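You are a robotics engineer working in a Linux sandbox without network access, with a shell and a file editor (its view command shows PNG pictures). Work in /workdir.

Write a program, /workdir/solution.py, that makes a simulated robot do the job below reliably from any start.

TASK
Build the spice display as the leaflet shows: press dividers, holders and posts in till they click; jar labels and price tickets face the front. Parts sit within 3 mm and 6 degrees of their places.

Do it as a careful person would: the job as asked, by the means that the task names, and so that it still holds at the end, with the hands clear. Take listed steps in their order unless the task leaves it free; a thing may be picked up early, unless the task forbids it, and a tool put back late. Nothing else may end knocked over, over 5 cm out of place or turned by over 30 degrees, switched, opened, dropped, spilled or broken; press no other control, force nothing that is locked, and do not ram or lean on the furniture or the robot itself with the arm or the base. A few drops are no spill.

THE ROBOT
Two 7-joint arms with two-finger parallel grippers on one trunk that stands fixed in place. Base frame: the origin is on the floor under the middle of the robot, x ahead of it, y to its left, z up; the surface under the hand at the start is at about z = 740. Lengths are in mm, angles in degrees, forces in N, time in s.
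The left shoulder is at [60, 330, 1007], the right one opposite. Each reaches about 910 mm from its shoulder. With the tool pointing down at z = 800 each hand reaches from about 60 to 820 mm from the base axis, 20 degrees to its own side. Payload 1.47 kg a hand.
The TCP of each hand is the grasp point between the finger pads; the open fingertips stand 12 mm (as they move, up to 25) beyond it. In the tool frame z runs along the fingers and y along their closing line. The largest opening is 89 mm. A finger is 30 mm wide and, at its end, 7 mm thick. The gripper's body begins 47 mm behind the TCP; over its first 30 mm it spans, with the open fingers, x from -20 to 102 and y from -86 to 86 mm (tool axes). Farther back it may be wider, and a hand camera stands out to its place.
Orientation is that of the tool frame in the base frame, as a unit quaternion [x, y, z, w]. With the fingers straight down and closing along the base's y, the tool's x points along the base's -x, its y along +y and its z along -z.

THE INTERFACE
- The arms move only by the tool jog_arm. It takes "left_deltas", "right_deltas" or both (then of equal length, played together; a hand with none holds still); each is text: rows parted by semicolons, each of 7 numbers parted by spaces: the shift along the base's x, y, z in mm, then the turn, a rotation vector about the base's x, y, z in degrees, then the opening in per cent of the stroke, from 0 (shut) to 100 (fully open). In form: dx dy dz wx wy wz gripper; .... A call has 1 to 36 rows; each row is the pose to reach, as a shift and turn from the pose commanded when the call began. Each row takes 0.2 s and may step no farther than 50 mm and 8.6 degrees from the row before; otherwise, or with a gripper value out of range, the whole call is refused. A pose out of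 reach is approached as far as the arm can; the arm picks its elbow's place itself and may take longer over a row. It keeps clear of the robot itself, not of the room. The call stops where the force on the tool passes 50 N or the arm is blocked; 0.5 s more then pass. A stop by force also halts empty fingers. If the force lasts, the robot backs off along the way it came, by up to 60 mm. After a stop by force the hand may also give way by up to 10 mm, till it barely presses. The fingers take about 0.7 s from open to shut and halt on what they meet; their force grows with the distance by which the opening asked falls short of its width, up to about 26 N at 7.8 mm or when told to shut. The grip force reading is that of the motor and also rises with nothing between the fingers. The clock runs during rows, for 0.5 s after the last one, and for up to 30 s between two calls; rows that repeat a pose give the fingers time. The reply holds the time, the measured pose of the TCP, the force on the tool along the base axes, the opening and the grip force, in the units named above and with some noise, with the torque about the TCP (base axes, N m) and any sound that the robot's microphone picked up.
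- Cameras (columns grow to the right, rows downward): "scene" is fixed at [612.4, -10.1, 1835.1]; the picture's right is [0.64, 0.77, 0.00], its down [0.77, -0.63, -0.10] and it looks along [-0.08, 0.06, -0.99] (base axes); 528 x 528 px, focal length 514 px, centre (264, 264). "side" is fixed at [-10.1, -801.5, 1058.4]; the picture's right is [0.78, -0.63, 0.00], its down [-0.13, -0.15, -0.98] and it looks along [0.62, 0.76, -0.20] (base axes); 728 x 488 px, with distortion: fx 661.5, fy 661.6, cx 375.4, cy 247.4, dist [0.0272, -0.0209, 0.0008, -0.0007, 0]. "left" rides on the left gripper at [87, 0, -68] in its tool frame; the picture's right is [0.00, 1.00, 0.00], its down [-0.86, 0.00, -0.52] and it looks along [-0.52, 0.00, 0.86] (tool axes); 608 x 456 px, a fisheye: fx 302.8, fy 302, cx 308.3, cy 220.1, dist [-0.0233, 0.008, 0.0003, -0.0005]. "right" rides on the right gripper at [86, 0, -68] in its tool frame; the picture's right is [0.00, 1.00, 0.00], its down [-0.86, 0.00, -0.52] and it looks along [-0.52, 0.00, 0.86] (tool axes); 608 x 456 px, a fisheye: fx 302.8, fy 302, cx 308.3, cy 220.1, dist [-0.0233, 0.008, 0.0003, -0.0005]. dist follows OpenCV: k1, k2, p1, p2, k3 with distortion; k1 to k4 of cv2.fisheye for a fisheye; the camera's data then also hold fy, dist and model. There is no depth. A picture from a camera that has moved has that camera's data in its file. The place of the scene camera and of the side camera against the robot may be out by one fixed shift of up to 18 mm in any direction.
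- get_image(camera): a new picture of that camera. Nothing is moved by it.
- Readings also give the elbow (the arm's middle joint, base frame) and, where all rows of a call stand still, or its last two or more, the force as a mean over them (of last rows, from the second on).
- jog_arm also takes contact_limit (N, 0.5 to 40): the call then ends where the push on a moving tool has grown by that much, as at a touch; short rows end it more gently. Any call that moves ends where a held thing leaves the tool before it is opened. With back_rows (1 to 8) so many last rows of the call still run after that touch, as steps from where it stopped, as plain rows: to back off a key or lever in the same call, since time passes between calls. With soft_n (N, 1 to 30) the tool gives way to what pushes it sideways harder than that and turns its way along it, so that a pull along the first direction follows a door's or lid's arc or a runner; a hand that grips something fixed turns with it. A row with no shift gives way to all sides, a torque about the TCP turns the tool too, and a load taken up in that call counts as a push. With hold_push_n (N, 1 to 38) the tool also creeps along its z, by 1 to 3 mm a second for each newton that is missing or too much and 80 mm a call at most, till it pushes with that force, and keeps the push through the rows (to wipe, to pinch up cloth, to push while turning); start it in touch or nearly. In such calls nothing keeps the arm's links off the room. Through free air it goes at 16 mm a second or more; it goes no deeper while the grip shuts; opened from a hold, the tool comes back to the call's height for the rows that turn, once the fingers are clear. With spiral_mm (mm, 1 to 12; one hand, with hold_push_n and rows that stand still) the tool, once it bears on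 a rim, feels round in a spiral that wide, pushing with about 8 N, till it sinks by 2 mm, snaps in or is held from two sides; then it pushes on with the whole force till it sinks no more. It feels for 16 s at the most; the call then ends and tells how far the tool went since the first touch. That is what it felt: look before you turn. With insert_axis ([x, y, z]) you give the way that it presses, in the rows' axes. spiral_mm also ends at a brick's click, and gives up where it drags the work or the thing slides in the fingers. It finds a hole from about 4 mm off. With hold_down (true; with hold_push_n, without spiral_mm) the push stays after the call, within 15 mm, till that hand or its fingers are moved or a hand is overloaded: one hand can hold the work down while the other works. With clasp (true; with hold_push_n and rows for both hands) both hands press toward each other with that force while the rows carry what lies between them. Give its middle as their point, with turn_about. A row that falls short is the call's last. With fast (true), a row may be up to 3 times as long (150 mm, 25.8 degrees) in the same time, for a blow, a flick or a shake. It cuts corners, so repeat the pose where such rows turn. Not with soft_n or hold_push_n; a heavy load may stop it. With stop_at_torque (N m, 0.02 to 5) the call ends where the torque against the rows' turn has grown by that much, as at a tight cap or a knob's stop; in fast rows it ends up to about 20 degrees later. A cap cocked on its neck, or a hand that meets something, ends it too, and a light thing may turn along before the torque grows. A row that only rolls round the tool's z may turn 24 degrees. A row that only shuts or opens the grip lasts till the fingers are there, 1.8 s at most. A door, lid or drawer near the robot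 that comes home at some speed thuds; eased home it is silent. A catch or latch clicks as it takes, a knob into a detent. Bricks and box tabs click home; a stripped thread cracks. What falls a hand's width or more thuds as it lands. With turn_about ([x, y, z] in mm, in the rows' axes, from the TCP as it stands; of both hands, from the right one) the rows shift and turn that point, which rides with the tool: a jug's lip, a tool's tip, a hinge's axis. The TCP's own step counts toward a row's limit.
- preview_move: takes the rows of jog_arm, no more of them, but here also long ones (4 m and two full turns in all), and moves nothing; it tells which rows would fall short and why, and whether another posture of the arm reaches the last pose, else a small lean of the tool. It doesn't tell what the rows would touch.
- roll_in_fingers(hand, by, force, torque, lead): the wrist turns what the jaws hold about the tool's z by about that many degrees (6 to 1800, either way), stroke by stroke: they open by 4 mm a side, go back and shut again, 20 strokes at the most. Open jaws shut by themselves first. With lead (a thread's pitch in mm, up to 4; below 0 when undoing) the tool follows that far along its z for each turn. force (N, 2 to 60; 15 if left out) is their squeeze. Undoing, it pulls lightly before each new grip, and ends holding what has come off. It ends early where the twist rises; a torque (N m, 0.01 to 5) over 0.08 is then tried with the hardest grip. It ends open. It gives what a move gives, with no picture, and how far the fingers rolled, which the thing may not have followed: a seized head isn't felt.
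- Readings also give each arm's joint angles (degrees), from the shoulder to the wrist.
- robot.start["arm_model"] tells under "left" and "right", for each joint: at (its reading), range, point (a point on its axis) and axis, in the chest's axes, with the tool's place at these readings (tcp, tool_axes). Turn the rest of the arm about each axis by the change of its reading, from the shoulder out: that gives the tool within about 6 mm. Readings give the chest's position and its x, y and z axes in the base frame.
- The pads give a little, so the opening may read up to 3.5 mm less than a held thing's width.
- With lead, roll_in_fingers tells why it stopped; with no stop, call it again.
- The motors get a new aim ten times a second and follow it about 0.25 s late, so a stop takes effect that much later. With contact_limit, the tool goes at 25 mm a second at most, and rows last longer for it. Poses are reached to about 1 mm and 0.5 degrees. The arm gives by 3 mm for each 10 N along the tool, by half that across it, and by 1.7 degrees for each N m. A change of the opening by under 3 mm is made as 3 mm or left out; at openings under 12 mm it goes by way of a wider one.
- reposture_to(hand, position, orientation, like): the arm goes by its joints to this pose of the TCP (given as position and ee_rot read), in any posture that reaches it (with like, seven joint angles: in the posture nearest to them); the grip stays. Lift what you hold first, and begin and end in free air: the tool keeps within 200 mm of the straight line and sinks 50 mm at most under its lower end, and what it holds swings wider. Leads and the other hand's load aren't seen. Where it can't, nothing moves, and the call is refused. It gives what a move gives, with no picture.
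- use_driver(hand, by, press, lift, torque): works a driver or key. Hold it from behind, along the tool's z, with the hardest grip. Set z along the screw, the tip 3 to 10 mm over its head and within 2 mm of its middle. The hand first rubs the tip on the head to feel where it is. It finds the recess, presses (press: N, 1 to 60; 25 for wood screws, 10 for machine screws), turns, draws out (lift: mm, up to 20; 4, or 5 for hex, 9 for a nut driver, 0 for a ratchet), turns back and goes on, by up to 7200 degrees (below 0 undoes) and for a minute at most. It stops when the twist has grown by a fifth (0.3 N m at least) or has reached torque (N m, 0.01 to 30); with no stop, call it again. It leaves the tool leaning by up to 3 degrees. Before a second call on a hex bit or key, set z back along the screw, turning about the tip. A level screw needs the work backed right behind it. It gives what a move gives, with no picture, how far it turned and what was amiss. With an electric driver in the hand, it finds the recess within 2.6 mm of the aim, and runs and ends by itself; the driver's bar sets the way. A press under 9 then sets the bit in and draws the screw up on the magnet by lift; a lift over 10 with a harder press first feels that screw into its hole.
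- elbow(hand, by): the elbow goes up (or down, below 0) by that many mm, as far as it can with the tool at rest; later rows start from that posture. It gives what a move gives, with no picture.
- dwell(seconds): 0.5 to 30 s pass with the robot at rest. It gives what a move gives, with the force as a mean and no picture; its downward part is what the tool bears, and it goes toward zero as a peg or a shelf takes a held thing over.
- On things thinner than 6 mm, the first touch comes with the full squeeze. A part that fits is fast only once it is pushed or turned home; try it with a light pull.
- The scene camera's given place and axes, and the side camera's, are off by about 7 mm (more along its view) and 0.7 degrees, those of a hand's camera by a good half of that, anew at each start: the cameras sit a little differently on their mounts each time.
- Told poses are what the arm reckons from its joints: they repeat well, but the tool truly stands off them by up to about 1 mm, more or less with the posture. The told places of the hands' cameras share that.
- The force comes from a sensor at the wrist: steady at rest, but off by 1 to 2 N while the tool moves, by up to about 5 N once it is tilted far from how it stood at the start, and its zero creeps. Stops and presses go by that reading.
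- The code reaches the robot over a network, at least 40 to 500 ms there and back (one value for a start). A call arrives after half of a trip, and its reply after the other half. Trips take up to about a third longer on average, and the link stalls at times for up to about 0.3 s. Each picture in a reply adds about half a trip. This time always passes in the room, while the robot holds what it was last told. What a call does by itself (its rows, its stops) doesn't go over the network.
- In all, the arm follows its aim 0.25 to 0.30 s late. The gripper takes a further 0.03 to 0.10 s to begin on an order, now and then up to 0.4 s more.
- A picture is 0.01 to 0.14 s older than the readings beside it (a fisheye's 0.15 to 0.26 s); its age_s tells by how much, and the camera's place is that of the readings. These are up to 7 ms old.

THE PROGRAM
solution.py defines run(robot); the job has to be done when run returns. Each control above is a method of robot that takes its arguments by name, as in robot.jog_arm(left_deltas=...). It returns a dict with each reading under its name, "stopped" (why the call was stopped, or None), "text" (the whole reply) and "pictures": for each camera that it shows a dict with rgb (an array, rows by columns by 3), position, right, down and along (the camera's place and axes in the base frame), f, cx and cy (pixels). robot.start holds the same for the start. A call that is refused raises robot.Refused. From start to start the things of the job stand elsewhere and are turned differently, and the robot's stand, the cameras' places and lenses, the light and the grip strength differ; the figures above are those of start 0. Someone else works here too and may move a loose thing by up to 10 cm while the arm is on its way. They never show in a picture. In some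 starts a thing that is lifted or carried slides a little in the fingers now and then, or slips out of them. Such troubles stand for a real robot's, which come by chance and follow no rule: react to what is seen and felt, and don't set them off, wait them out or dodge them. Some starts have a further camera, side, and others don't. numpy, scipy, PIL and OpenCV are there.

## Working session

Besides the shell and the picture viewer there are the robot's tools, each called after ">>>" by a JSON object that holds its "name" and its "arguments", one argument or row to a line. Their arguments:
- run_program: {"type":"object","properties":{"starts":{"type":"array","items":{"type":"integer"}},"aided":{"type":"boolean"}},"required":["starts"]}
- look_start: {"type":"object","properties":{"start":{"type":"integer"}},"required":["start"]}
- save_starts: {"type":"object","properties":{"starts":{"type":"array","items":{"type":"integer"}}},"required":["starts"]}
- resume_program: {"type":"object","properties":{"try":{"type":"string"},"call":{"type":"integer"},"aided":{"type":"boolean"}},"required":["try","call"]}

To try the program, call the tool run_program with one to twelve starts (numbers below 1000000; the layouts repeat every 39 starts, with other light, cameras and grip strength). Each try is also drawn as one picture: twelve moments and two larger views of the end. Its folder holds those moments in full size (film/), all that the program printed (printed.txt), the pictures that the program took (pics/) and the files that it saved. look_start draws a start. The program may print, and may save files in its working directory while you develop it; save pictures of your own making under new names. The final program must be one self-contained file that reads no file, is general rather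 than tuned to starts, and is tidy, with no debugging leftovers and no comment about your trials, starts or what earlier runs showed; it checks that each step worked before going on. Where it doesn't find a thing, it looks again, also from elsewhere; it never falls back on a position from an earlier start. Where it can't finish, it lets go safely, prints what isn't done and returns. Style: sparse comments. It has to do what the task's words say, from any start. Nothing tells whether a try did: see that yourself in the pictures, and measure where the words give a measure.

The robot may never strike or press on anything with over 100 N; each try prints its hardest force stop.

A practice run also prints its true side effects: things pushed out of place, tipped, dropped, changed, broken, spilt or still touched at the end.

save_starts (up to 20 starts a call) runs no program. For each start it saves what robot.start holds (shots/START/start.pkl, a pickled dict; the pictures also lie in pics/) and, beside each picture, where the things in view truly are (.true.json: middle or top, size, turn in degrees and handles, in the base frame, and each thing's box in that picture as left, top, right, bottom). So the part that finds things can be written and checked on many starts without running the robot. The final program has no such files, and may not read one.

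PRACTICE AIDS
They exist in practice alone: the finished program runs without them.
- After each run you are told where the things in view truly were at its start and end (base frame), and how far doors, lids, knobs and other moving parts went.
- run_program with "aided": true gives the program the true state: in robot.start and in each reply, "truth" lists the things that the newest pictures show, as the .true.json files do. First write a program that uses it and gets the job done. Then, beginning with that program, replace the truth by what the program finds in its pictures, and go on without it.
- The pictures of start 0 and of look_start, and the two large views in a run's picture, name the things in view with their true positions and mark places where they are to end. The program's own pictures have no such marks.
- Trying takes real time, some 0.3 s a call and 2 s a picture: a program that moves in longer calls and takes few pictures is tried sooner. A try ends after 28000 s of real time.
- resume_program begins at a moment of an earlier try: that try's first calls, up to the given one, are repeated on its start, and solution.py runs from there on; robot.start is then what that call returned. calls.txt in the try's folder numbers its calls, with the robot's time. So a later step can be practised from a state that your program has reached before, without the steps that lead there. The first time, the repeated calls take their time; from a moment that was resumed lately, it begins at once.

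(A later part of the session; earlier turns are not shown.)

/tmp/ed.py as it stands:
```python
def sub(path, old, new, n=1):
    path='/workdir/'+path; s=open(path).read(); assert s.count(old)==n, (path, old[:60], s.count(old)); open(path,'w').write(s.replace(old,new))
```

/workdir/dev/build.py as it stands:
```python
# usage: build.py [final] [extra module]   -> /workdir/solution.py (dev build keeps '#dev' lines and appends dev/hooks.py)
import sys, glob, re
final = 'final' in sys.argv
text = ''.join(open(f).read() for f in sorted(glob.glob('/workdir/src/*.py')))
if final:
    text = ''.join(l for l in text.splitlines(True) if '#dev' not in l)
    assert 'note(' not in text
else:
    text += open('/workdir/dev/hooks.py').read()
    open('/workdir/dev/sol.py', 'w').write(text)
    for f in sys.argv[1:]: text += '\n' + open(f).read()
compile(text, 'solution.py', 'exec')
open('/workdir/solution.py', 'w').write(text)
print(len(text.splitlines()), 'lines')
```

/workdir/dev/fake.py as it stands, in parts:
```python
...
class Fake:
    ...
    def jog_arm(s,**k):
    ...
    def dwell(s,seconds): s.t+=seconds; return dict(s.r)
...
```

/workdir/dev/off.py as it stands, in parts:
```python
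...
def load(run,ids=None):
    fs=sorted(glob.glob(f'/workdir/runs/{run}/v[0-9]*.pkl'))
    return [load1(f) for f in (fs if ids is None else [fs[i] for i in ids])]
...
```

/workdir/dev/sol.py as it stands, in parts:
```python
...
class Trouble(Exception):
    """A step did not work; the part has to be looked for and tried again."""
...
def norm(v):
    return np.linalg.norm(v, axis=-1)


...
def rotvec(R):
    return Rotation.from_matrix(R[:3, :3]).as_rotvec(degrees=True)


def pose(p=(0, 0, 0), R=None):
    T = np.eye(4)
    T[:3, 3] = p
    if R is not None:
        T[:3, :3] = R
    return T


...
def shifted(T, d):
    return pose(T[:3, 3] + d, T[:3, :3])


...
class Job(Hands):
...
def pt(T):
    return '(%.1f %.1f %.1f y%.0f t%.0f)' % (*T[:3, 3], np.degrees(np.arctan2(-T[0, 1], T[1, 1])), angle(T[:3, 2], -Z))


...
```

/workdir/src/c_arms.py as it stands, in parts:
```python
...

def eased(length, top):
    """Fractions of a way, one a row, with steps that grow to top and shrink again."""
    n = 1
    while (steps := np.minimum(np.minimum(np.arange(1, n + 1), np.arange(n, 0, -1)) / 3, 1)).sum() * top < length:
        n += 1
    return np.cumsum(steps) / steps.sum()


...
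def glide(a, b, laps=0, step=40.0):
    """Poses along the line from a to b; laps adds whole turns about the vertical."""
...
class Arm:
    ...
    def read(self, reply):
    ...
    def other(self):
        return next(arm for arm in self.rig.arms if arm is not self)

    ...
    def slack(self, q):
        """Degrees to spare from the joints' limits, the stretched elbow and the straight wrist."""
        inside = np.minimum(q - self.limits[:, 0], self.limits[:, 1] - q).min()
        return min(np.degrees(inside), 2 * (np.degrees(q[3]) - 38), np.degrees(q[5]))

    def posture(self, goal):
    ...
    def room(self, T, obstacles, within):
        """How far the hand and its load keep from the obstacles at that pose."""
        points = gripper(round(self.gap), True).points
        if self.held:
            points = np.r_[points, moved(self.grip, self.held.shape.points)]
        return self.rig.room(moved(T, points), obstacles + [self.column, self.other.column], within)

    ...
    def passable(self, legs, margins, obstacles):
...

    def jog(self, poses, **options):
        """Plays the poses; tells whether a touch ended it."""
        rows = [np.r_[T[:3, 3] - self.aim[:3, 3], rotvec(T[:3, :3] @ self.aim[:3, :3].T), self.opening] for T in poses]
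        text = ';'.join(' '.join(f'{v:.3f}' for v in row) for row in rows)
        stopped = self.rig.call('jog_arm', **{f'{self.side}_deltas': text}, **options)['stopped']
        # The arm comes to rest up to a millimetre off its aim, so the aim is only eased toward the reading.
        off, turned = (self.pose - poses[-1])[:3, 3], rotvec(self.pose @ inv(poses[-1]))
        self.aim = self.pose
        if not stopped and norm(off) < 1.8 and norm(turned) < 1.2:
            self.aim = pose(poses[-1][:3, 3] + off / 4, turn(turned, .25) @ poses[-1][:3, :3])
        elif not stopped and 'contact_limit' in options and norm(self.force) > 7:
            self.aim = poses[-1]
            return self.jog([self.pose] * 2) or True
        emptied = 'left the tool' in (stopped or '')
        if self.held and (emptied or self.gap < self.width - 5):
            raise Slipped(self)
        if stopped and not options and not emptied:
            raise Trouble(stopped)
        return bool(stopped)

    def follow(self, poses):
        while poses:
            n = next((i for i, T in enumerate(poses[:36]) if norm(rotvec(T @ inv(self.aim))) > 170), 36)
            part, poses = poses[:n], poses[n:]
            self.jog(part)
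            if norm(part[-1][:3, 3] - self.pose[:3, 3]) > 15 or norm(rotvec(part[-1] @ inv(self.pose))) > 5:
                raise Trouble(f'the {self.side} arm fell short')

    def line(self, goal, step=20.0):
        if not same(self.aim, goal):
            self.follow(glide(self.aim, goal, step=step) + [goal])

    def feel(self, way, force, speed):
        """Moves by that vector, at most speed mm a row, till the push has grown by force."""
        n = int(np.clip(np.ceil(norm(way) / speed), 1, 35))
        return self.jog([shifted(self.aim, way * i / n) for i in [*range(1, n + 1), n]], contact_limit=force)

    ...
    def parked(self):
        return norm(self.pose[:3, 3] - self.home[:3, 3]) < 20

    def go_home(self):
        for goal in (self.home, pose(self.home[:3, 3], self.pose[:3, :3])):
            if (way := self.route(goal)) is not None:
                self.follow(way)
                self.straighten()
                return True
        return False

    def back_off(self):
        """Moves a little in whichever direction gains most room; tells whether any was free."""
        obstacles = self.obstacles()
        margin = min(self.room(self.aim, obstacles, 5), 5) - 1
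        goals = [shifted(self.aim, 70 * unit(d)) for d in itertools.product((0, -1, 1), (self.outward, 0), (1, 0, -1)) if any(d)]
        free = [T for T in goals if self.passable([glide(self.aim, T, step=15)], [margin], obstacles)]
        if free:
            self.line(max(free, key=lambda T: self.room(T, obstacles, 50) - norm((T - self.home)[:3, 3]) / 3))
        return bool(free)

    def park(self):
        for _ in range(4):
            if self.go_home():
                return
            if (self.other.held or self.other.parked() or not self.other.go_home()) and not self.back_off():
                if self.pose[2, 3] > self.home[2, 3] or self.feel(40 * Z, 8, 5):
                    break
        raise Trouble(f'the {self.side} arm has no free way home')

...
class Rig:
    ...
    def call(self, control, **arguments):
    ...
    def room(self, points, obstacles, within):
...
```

View /workdir/view/s.png

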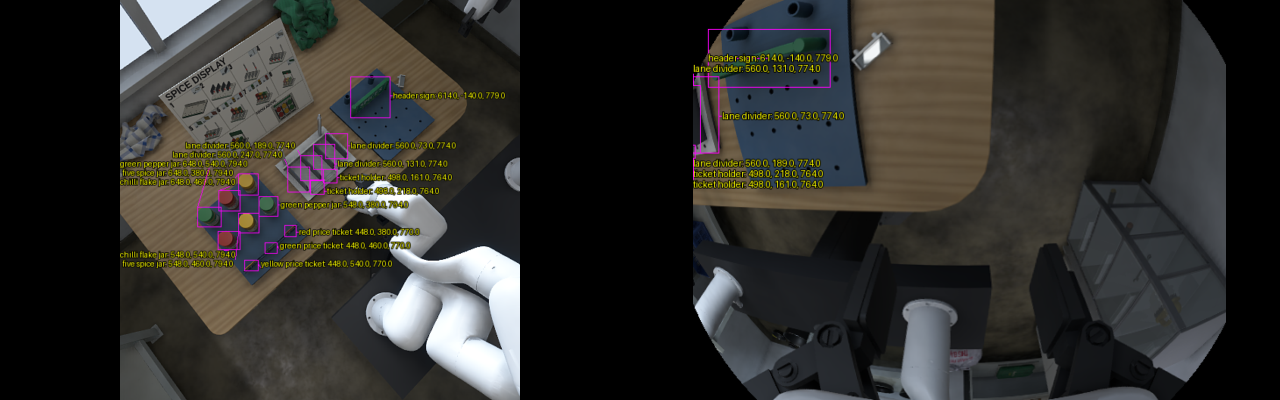

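```bash
cd /workdir && sed -n 192,196p runs/028_start84/calls.txt; cat > dev/x_t2.py <<'E'
import numpy as np
def run(robot):
    s = robot.start
    print(s['left_position'], s['left_joint angles'])
    def prev():
        for d in ('40 0 0 0 0 0', '-40 0 0 0 0 0', '0 40 0 0 0 0', '0 -40 0 0 0 0', '0 0 40 0 0 0', '0 0 -30 0 0 0', '0 0 0 0 0 -8', '0 0 0 0 0 8', '0 0 0 0 8 0', '0 0 0 0 -8 0'):
            r = robot.preview_move(left_deltas=d + ' 28'); print(d, '|', r['text'][:230].replace('\n', ' / '), list(r)[:6] if d[0]=='4' else '')
    prev()
    r = robot.elbow(hand='left', by=40); print(r['left_position'], r['left_joint angles'], r['stopped'], [l for l in r['text'].split('\n') if not l.startswith(('left_','right','chest'))])
    r = robot.jog_arm(left_deltas='0 0 13 0 0 0 28;0 0 26 0 0 0 28;0 0 40 0 0 0 28'); print(r['left_position'], r['left_joint angles'], r['stopped'])
E
cp dev/x_t2.py solution.py
```

```text
192 504.1 s jog_arm
193 505.5 s jog_arm
194 506.4 s jog_arm
195 507.4 s jog_arm
196 513.6 s jog_arm
```

>>> {"name": "resume_program", "arguments": {
  "try": "028_start84",
  "call": 194
}}

```text
start 84: the program ran to its end; ended at 509 s after 12 calls; force stops 0; side effects: ticket holder is still touched; picture: runs/029_start84/film.png
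truly, at the start (base frame, mm): header sign middle [614.0, -140.0, 779.0], turned -90.0 degrees; red price ticket middle [448.0, 380.0, 770.0], turned -90.0 degrees; chilli flake jar middle [648.0, 460.0, 794.0], turned -76.0 degrees; chilli flake jar middle [548.0, 540.0, 794.0], turned -112.0 degrees; yellow price ticket middle [448.0, 540.0, 770.0], turned -90.0 degrees; five spice jar middle [648.0, 380.0, 794.0], turned -82.0 degrees; five spice jar middle [548.0, 460.0, 794.0], turned -65.0 degrees; green price ticket middle [448.0, 460.0, 770.0], turned -90.0 degrees; green pepper jar middle [648.0, 540.0, 794.0], turned -100.0 degrees; green pepper jar middle [548.0, 380.0, 794.0], turned -107.0 degrees; lane divider middle [468.0, -62.0, 768.0], turned -90.0 degrees; lane divider middle [468.0, -114.0, 768.0], turned -90.0 degrees; lane divider middle [468.0, -166.0, 768.0], turned -90.0 degrees; lane divider middle [468.0, -218.0, 768.0], turned -90.0 degrees; ticket holder middle [563.0, -58.0, 758.0], turned -90.0 degrees; ticket holder middle [563.0, -140.0, 758.0], turned -90.0 degrees
truly, at the end (base frame, mm): header sign middle [614.0, -140.0, 779.0], turned -90.0 degrees; red price ticket middle [448.0, 380.0, 770.0], turned -90.0 degrees; chilli flake jar middle [648.0, 460.0, 794.0], turned -76.0 degrees; chilli flake jar middle [548.0, 540.0, 794.0], turned -112.0 degrees; yellow price ticket middle [448.0, 540.0, 770.0], turned -90.0 degrees; five spice jar middle [648.0, 380.0, 794.0], turned -82.0 degrees; five spice jar middle [548.0, 460.0, 794.0], turned -65.0 degrees; green price ticket middle [448.0, 460.0, 770.0], turned -90.0 degrees; green pepper jar middle [648.0, 540.0, 794.0], turned -100.0 degrees; green pepper jar middle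 [548.0, 380.0, 794.0], turned -107.0 degrees; lane divider middle [560.0, 247.0, 774.0], turned -90.0 degrees; lane divider middle [560.0, 189.0, 774.0], turned -90.0 degrees; lane divider middle [560.0, 131.0, 774.0], turned -90.0 degrees; lane divider middle [560.0, 73.0, 774.0], turned -90.0 degrees; ticket holder middle [498.0, 218.0, 764.0], turned -90.0 degrees; ticket holder middle [498.0, 161.0, 764.0], turned -90.0 degrees
[393.1, 169.6, 898.4] [-15.7, -44.4, 65.3, 166.6, 56.0, 14.7, 175.2]
40 0 0 0 0 0 | every row is in reach ['stopped', 'text', 'every row is in reach', 'pictures']
-40 0 0 0 0 0 | left hand would fall short: row 1 (row 1: the arm would meet the robot's body; short by 40.0 mm and 0.0 degrees; another posture of the arm reaches the last pose) 
0 40 0 0 0 0 | left hand would fall short: row 1 (row 1: the arm would meet the robot's body; short by 30.0 mm and 0.0 degrees; another posture of the arm reaches the last pose) 
0 -40 0 0 0 0 | left hand would fall short: row 1 (row 1: the arm would meet the robot's body; short by 37.0 mm and 0.0 degrees; another posture of the arm reaches the last pose) 
0 0 40 0 0 0 | every row is in reach 
0 0 -30 0 0 0 | left hand would fall short: row 1 (row 1: the arm would meet the robot's body; short by 30.0 mm and 0.0 degrees; another posture of the arm reaches the last pose) 
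0 0 0 0 0 -8 | every row is in reach 
0 0 0 0 0 8 | left hand would fall short: row 1 (row 1: the arm would meet the robot's body; short by 0.0 mm and 8.0 degrees; another posture of the arm reaches the last pose) 
0 0 0 0 8 0 | every row is in reach 
0 0 0 0 -8 0 | left hand would fall short: row 1 (row 1: the arm would meet the robot's body; short by 0.0 mm and 8.0 degrees; another posture of the arm reaches the last pose) 
[393.1, 169.6, 898.4] [-15.7, -44.4, 65.3, 166.6, 56.0, 14.7, 175.2] None ['t: 508.0', 'left hand out of reach, approached as far as the arm can: row 1']
[392.7, 170.1, 938.7] [-18.9, -60.0, 61.9, 163.4, 59.3, 32.4, 170.2] None
```

```bash
cd /workdir && python3 - <<'E'
import sys; sys.path.insert(0,'/tmp')
from ed import sub
sub('src/c_arms.py', """def eased(length, top):""", """class Short(Trouble):
    \"\"\"An arm could not get to a pose.\"\"\"


def eased(length, top):""")
sub('src/c_arms.py', """        \"\"\"Degrees to spare from the joints' limits, the stretched elbow and the straight wrist.\"\"\"
        inside = np.minimum(q - self.limits[:, 0], self.limits[:, 1] - q).min()
        return min(np.degrees(inside), 2 * (np.degrees(q[3]) - 38), np.degrees(q[5]))
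""", """        \"\"\"Degrees to spare from the joints' limits, the stretched or tightly folded elbow and the straight wrist.\"\"\"
        inside = np.minimum(q - self.limits[:, 0], self.limits[:, 1] - q).min()
        inside, elbow, wrist = np.degrees([inside, q[3], q[5]])
        return min(inside, 2 * (elbow - 38), 2 * (165 - elbow), wrist)
""")
sub('src/c_arms.py', """    def jog(self, poses, **options):
        \"\"\"Plays the poses; tells whether a touch ended it.\"\"\"
        rows = [np.r_[T[:3, 3] - self.aim[:3, 3], rotvec(T[:3, :3] @ self.aim[:3, :3].T), self.opening] for T in poses]
        text = ';'.join(' '.join(f'{v:.3f}' for v in row) for row in rows)
        stopped = self.rig.call('jog_arm', **{f'{self.side}_deltas': text}, **options)['stopped']
""", """    def deltas(self, poses):
        rows = [np.r_[T[:3, 3] - self.aim[:3, 3], rotvec(T[:3, :3] @ self.aim[:3, :3].T), self.opening] for T in poses]
        return {f'{self.side}_deltas': ';'.join(' '.join(f'{v:.3f}' for v in row) for row in rows)}

    def reaches(self, poses):
        return 'fall short' not in self.rig.robot.preview_move(**self.deltas(poses))['text']

    def jog(self, poses, **options):
        \"\"\"Plays the poses; tells whether a touch ended it.\"\"\"
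        stopped = self.rig.call('jog_arm', **self.deltas(poses), **options)['stopped']
""")
sub('src/c_arms.py', """                raise Trouble(f'the {self.side} arm fell short')
""", """                self.back_off()
                raise Short(f'the {self.side} arm fell short')
""")
sub('src/c_arms.py', """        free = [T for T in goals if self.passable([glide(self.aim, T, step=15)], [margin], obstacles)]
        if free:
            self.line(max(free, key=lambda T: self.room(T, obstacles, 50) - norm((T - self.home)[:3, 3]) / 3))
        return bool(free)

    def park(self):
        for _ in range(4):
            if self.go_home():
                return
            if (self.other.held or self.other.parked() or not self.other.go_home()) and not self.back_off():
                if self.pose[2, 3] > self.home[2, 3] or self.feel(40 * Z, 8, 5):
                    break
""", """        for goal in sorted(goals, key=lambda T: norm((T - self.home)[:3, 3]) / 3 - self.room(T, obstacles, 50)):
            way = glide(self.aim, goal, step=15)
            if self.passable([way], [margin], obstacles) and self.reaches(way):
                self.jog(way + [goal])
                return True
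        return False

    def park(self):
        for _ in range(4):
            with contextlib.suppress(Short):
                if self.go_home():
                    return
                if (self.other.held or self.other.parked() or not self.other.go_home()) and not self.back_off():
                    if self.pose[2, 3] > self.home[2, 3] or self.feel(40 * Z, 8, 5):
                        break
""")
E
python3 dev/build.py; grep -n "def \|class " dev/fake.py
```

```text
2402 lines
4:class Fake:
5:    class Refused(Exception): pass
6:    def __init__(s,start=0):
8:    def put(s,a,T,q):
11:    def jog_arm(s,**k):
20:    def reposture_to(s,hand,position,orientation,like):
22:    def dwell(s,seconds): s.t+=seconds; return dict(s.r)
23:    def get_image(s,camera): return dict(pictures=s.start['pictures'])
```

```bash
cd /workdir && python3 - <<'E'
s=open('dev/fake.py').read()
s=s.replace("    def dwell(","    def preview_move(s,**k): return dict(text='every row is in reach')\n    def dwell(")
open('dev/fake.py','w').write(s)
E
cat > dev/x_t3.py <<'E'
def run(robot):
    job = Job(robot); arm = job.arms[0]; arm.opening = 28.
    try:
        arm.line(shifted(arm.aim, 40 * Y))
    except Trouble as t: print('T', t)
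    arm.park(); print(pt(arm.pose)); print(open('log.txt').read()[-1500:])
E
python3 - <<'E'
import pickle
s=pickle.load(open('/workdir/shots/6/start.pkl','rb')); print(type(s), 'arm_model' in s)
E
python3 dev/build.py dev/x_t3.py; cd dev; (nohup python3 t_job.py 0 1 2 3 4 5 6 7 8 9 10 11 12 13 14 15 16 17 18 19 > /tmp/j1.txt 2>&1 &  nohup python3 t_job.py 20 21 22 23 24 25 26 27 28 29 30 31 32 33 34 35 36 37 38 > /tmp/j2.txt 2>&1 &) ; sleep 2
```

```text
<class 'dict'> True
2409 lines
```

>>> {"name": "resume_program", "arguments": {
  "try": "028_start84",
  "call": 194
}}

```text
start 84: the program ran to its end; ended at 518 s after 5 calls; force stops 0; side effects: ticket holder is still touched; picture: runs/030_start84/film.png
truly, at the start (base frame, mm): header sign middle [614.0, -140.0, 779.0], turned -90.0 degrees; red price ticket middle [448.0, 380.0, 770.0], turned -90.0 degrees; chilli flake jar middle [648.0, 460.0, 794.0], turned -76.0 degrees; chilli flake jar middle [548.0, 540.0, 794.0], turned -112.0 degrees; yellow price ticket middle [448.0, 540.0, 770.0], turned -90.0 degrees; five spice jar middle [648.0, 380.0, 794.0], turned -82.0 degrees; five spice jar middle [548.0, 460.0, 794.0], turned -65.0 degrees; green price ticket middle [448.0, 460.0, 770.0], turned -90.0 degrees; green pepper jar middle [648.0, 540.0, 794.0], turned -100.0 degrees; green pepper jar middle [548.0, 380.0, 794.0], turned -107.0 degrees; lane divider middle [468.0, -62.0, 768.0], turned -90.0 degrees; lane divider middle [468.0, -114.0, 768.0], turned -90.0 degrees; lane divider middle [468.0, -166.0, 768.0], turned -90.0 degrees; lane divider middle [468.0, -218.0, 768.0], turned -90.0 degrees; ticket holder middle [563.0, -58.0, 758.0], turned -90.0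 degrees; ticket holder middle [563.0, -140.0, 758.0], turned -90.0 degrees
truly, at the end (base frame, mm): header sign middle [614.0, -140.0, 779.0], turned -90.0 degrees; red price ticket middle [448.0, 380.0, 770.0], turned -90.0 degrees; chilli flake jar middle [648.0, 460.0, 794.0], turned -76.0 degrees; chilli flake jar middle [548.0, 540.0, 794.0], turned -112.0 degrees; yellow price ticket middle [448.0, 540.0, 770.0], turned -90.0 degrees; five spice jar middle [648.0, 380.0, 794.0], turned -82.0 degrees; five spice jar middle [548.0, 460.0, 794.0], turned -65.0 degrees; green price ticket middle [448.0, 460.0, 770.0], turned -90.0 degrees; green pepper jar middle [648.0, 540.0, 794.0], turned -100.0 degrees; green pepper jar middle [548.0, 380.0, 794.0], turned -107.0 degrees; lane divider middle [560.0, 247.0, 774.0], turned -90.0 degrees; lane divider middle [560.0, 189.0, 774.0], turned -90.0 degrees; lane divider middle [560.0, 131.0, 774.0], turned -90.0 degrees; lane divider middle [560.0, 73.0, 774.0], turned -90.0 degrees; ticket holder middle [498.0, 218.0, 764.0], turned -90.0 degrees; ticket holder middle [498.0, 161.0, 764.0], turned -90.0 degrees
T the left arm fell short
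(500.2 399.8 1017.5 y-180 t0)
  #1 t508 jog l (392.6 179.5 898.4 y-3 t36) F[0.1 0.2 0.3] g25.2 q[-15, -44, 63, 168, 56, 14, 173]   left hand out of reach, approached as far as the arm can: row 2 (row 2: the arm would meet the robot's body; short by 3.0 mm and 0.0 degrees)
  #2 t510 jog l (433.2 220.1 938.9 y-3 t36) F[-0.1  0.1  0.3] g25.2 q[-24, -46, 55, 162, 57, 21, 159]   
  #3 t516 jog l (497.3 392.5 1015.0 y-174 t5) F[0.2 0.2 0.3] g25.2 q[-1, -6, -9, 115, 4, 72, -5]   
  #4 t518 jog l (500.2 399.8 1017.5 y-180 t0) F[0.2 0.1 0.4] g25.2 q[0, -6, -8, 115, -1, 71, -8]
```

```bash
cd /workdir
awk '/STEP back red/{f=1} f{print} /STEP back green/{if(f)exit}' runs/028_start101/log.txt | grep -v "^fit\|^sight\|^base\| view " | sed 's/ q\[[^]]*\]//' | cut -c1-150 | head -24; echo; awk '/STEP front red/{f=1} f{print} /STEP front green/{if(f)exit}' runs/028_start101/log.txt | grep  "^align\|^seat\|^inspect\|^label" | cut -c1-150; echo; awk '/STEP front yellow/{f=1} f{print} /STEP front red/{if(f)exit}' runs/028_start106/log.txt | grep  "^align\|^seat\|^inspect\|^label" | cut -c1-150; grep -h "^inspect.*jar" runs/02[48]_*/log.txt | awk '{print $9, $10}' | python3 -c "
import sys,numpy as np
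a=np.loadtxt(sys.stdin); print(len(a), np.percentile(a,[50,75,90,95,99],axis=0))"
```

```text
STEP back red jar 871.7 332 117.78 1354.19
print red jar (647.9 309.4 751.0 y14.6 t0.1) 3.73 [6, 7, 8, 9]
plan red jar (647.9 309.4 751.0 y14.6 t0.1) 0.15 left (648.0 309.4 840.3 y-105 t0) 72 left (589.5 67.9 846.1 y-120 t0) 62
  #333 t876 jog l (589.1 9.5 884.8 y151 t0) F[ 0.2  0.2 -0.5] g72.1   
  #334 t883 jog l (647.9 309.3 882.0 y-105 t0) F[0.4 0.3 0. ] g72.1   
  #336 t886 jog l (648.5 309.6 840.4 y-105 t0) F[ 0.3  0.3 -0.5] g72.1 7  
  #337 t888 jog l (648.7 309.6 840.8 y-105 t0) F[ 0.4  0.2 -0.4] g45.2   
  #338 t890 jog l (648.2 309.5 854.3 y-105 t0) F[ 0.2  0.2 -1.6] g45.2 25  
  #339 t896 jog l (589.4 68.5 897.8 y-120 t0) F[ 0.4  0.1 -1.5] g45.2   
  #340 t898 jog r (526.7 -20.7 934.8 y55 t27) F[-0.6  0.1 -0.2] g68.3   
label 0.09 5.63
align 0 (589.6 68.8 808.3 y-0.3 t0.1) 1.01 0.17 True [82, 83]
  #343 t901 jog l (589.7 67.7 889.5 y-121 t0) F[ 0.2  0.3 -1.7] g45.2   
  #344 t908 jog l (589.4 67.6 846.7 y-121 t0) F[ 0.5  0.3 -0.9] g45.2 4  
seat red jar True (589.6 67.9 757.0 y-0.4 t0.1) (589.4 68.0 756.8 y-0.2 t0.0)
  #345 t910 jog l (589.1 67.5 845.7 y-121 t0) F[ 0.2  0.4 -0.4] g62.1   
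  #346 t912 jog l (589.0 67.4 885.3 y-121 t0) F[ 0.3  0.7 -0.3] g62.1   
  #349 t916 jog r (570.5 -38.8 934.8 y80 t27) F[-0.7  0.  -0.3] g68.3   
  #352 t924 jog r (372.5 -96.3 953.4 y-117 t27) F[-0.7  0.   0.2] g68.3   
  #353 t929 jog r (442.3 28.8 968.0 y15 t27) F[-0.7  0.2 -0.2] g68.3   
  #356 t936 jog l (629.5 75.9 949.2 y73 t4) F[ 0.5 -0.1 -0.7] g62.1   
  #357 t939 jog l (644.6 79.9 962.1 y12 t5) F[ 0.5  0.1 -0.1] g62.1   
  #359 t945 jog l (597.0 94.9 963.4 y178 t20) F[ 0.5 -0.1 -0.4] g62.1   
  #360 t949 jog l (560.8 106.0 964.9 y-53 t25) F[ 0.   0.  -0.7] g62.1   

label -0.86 5.57
align 0 (538.2 67.5 807.6 y-1.1 t0.1) 0.74 1.15 True [110, 111]
seat red jar True (538.0 67.7 756.9 y0.1 t0.1) (537.6 67.8 756.8 y0.0 t0.0)
inspect red jar (539.9 68.2 756.9 y0.0 t0.2) 2.24 0.19 1.05 [112, 113]
label -0.23 5.2
align 0 (537.9 68.6 807.7 y-0.3 t0.3) 0.87 0.42 True [117, 118]
seat red jar True (538.4 67.5 756.9 y-0.0 t0.1) (537.5 67.8 756.8 y0.0 t0.0)
inspect red jar (538.1 68.3 756.9 y0.0 t0.0) 0.88 0.05 1.09 [119, 120]

label -1.66 6.86
align 0 (587.0 10.3 808.2 y-1.8 t0.2) 0.56 1.63 True [89, 90]
seat yellow jar True (587.5 10.4 757.1 y-0.5 t0.1) (587.3 10.5 757.5 y-0.2 t0.0)
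inspect yellow jar (582.1 10.6 757.6 y-1.2 t0.2) 5.46 1.06 1.1 [91, 92]
label 1.23 6.61
align 0 (587.2 10.7 808.0 y0.6 t0.2) 0.68 0.78 True [94, 95]
seat yellow jar True (588.0 9.9 757.2 y-0.2 t0.2) (587.7 10.5 757.5 y-0.1 t0.0)
inspect yellow jar (590.0 11.7 757.5 y-1.1 t0.1) 2.61 0.91 1.02 [96, 97]
label 0.8 6.91
align 0 (587.7 10.9 808.9 y0.6 t0.1) 0.39 0.73 True [99, 100]
seat yellow jar True (587.9 10.7 757.8 y0.1 t0.1) (587.5 10.7 757.5 y-0.1 t0.0)
inspect yellow jar (588.2 10.4 757.5 y-0.6 t0.3) 0.75 0.54 1.07 [101, 102]
100 [[0.505  0.315 ]
 [0.72   0.7125]
 [0.956  1.004 ]
 [1.114  1.2265]
 [5.5005 1.9518]]
```

```bash
cd /workdir; echo; cat /tmp/j1.txt; echo ----; cat /tmp/j2.txt; ps aux | grep t_job | head
```

```text
0 [568  10] T723 cpu49
1 [618  60] T713 cpu36
----
20 [568  10] T716 cpu43
21 [568 110] T715 cpu42
22 [518  10] T676 cpu41
agent    13830  0.0  0.0   4320  2632 ?        S    18:08   0:00 grep t_job
```

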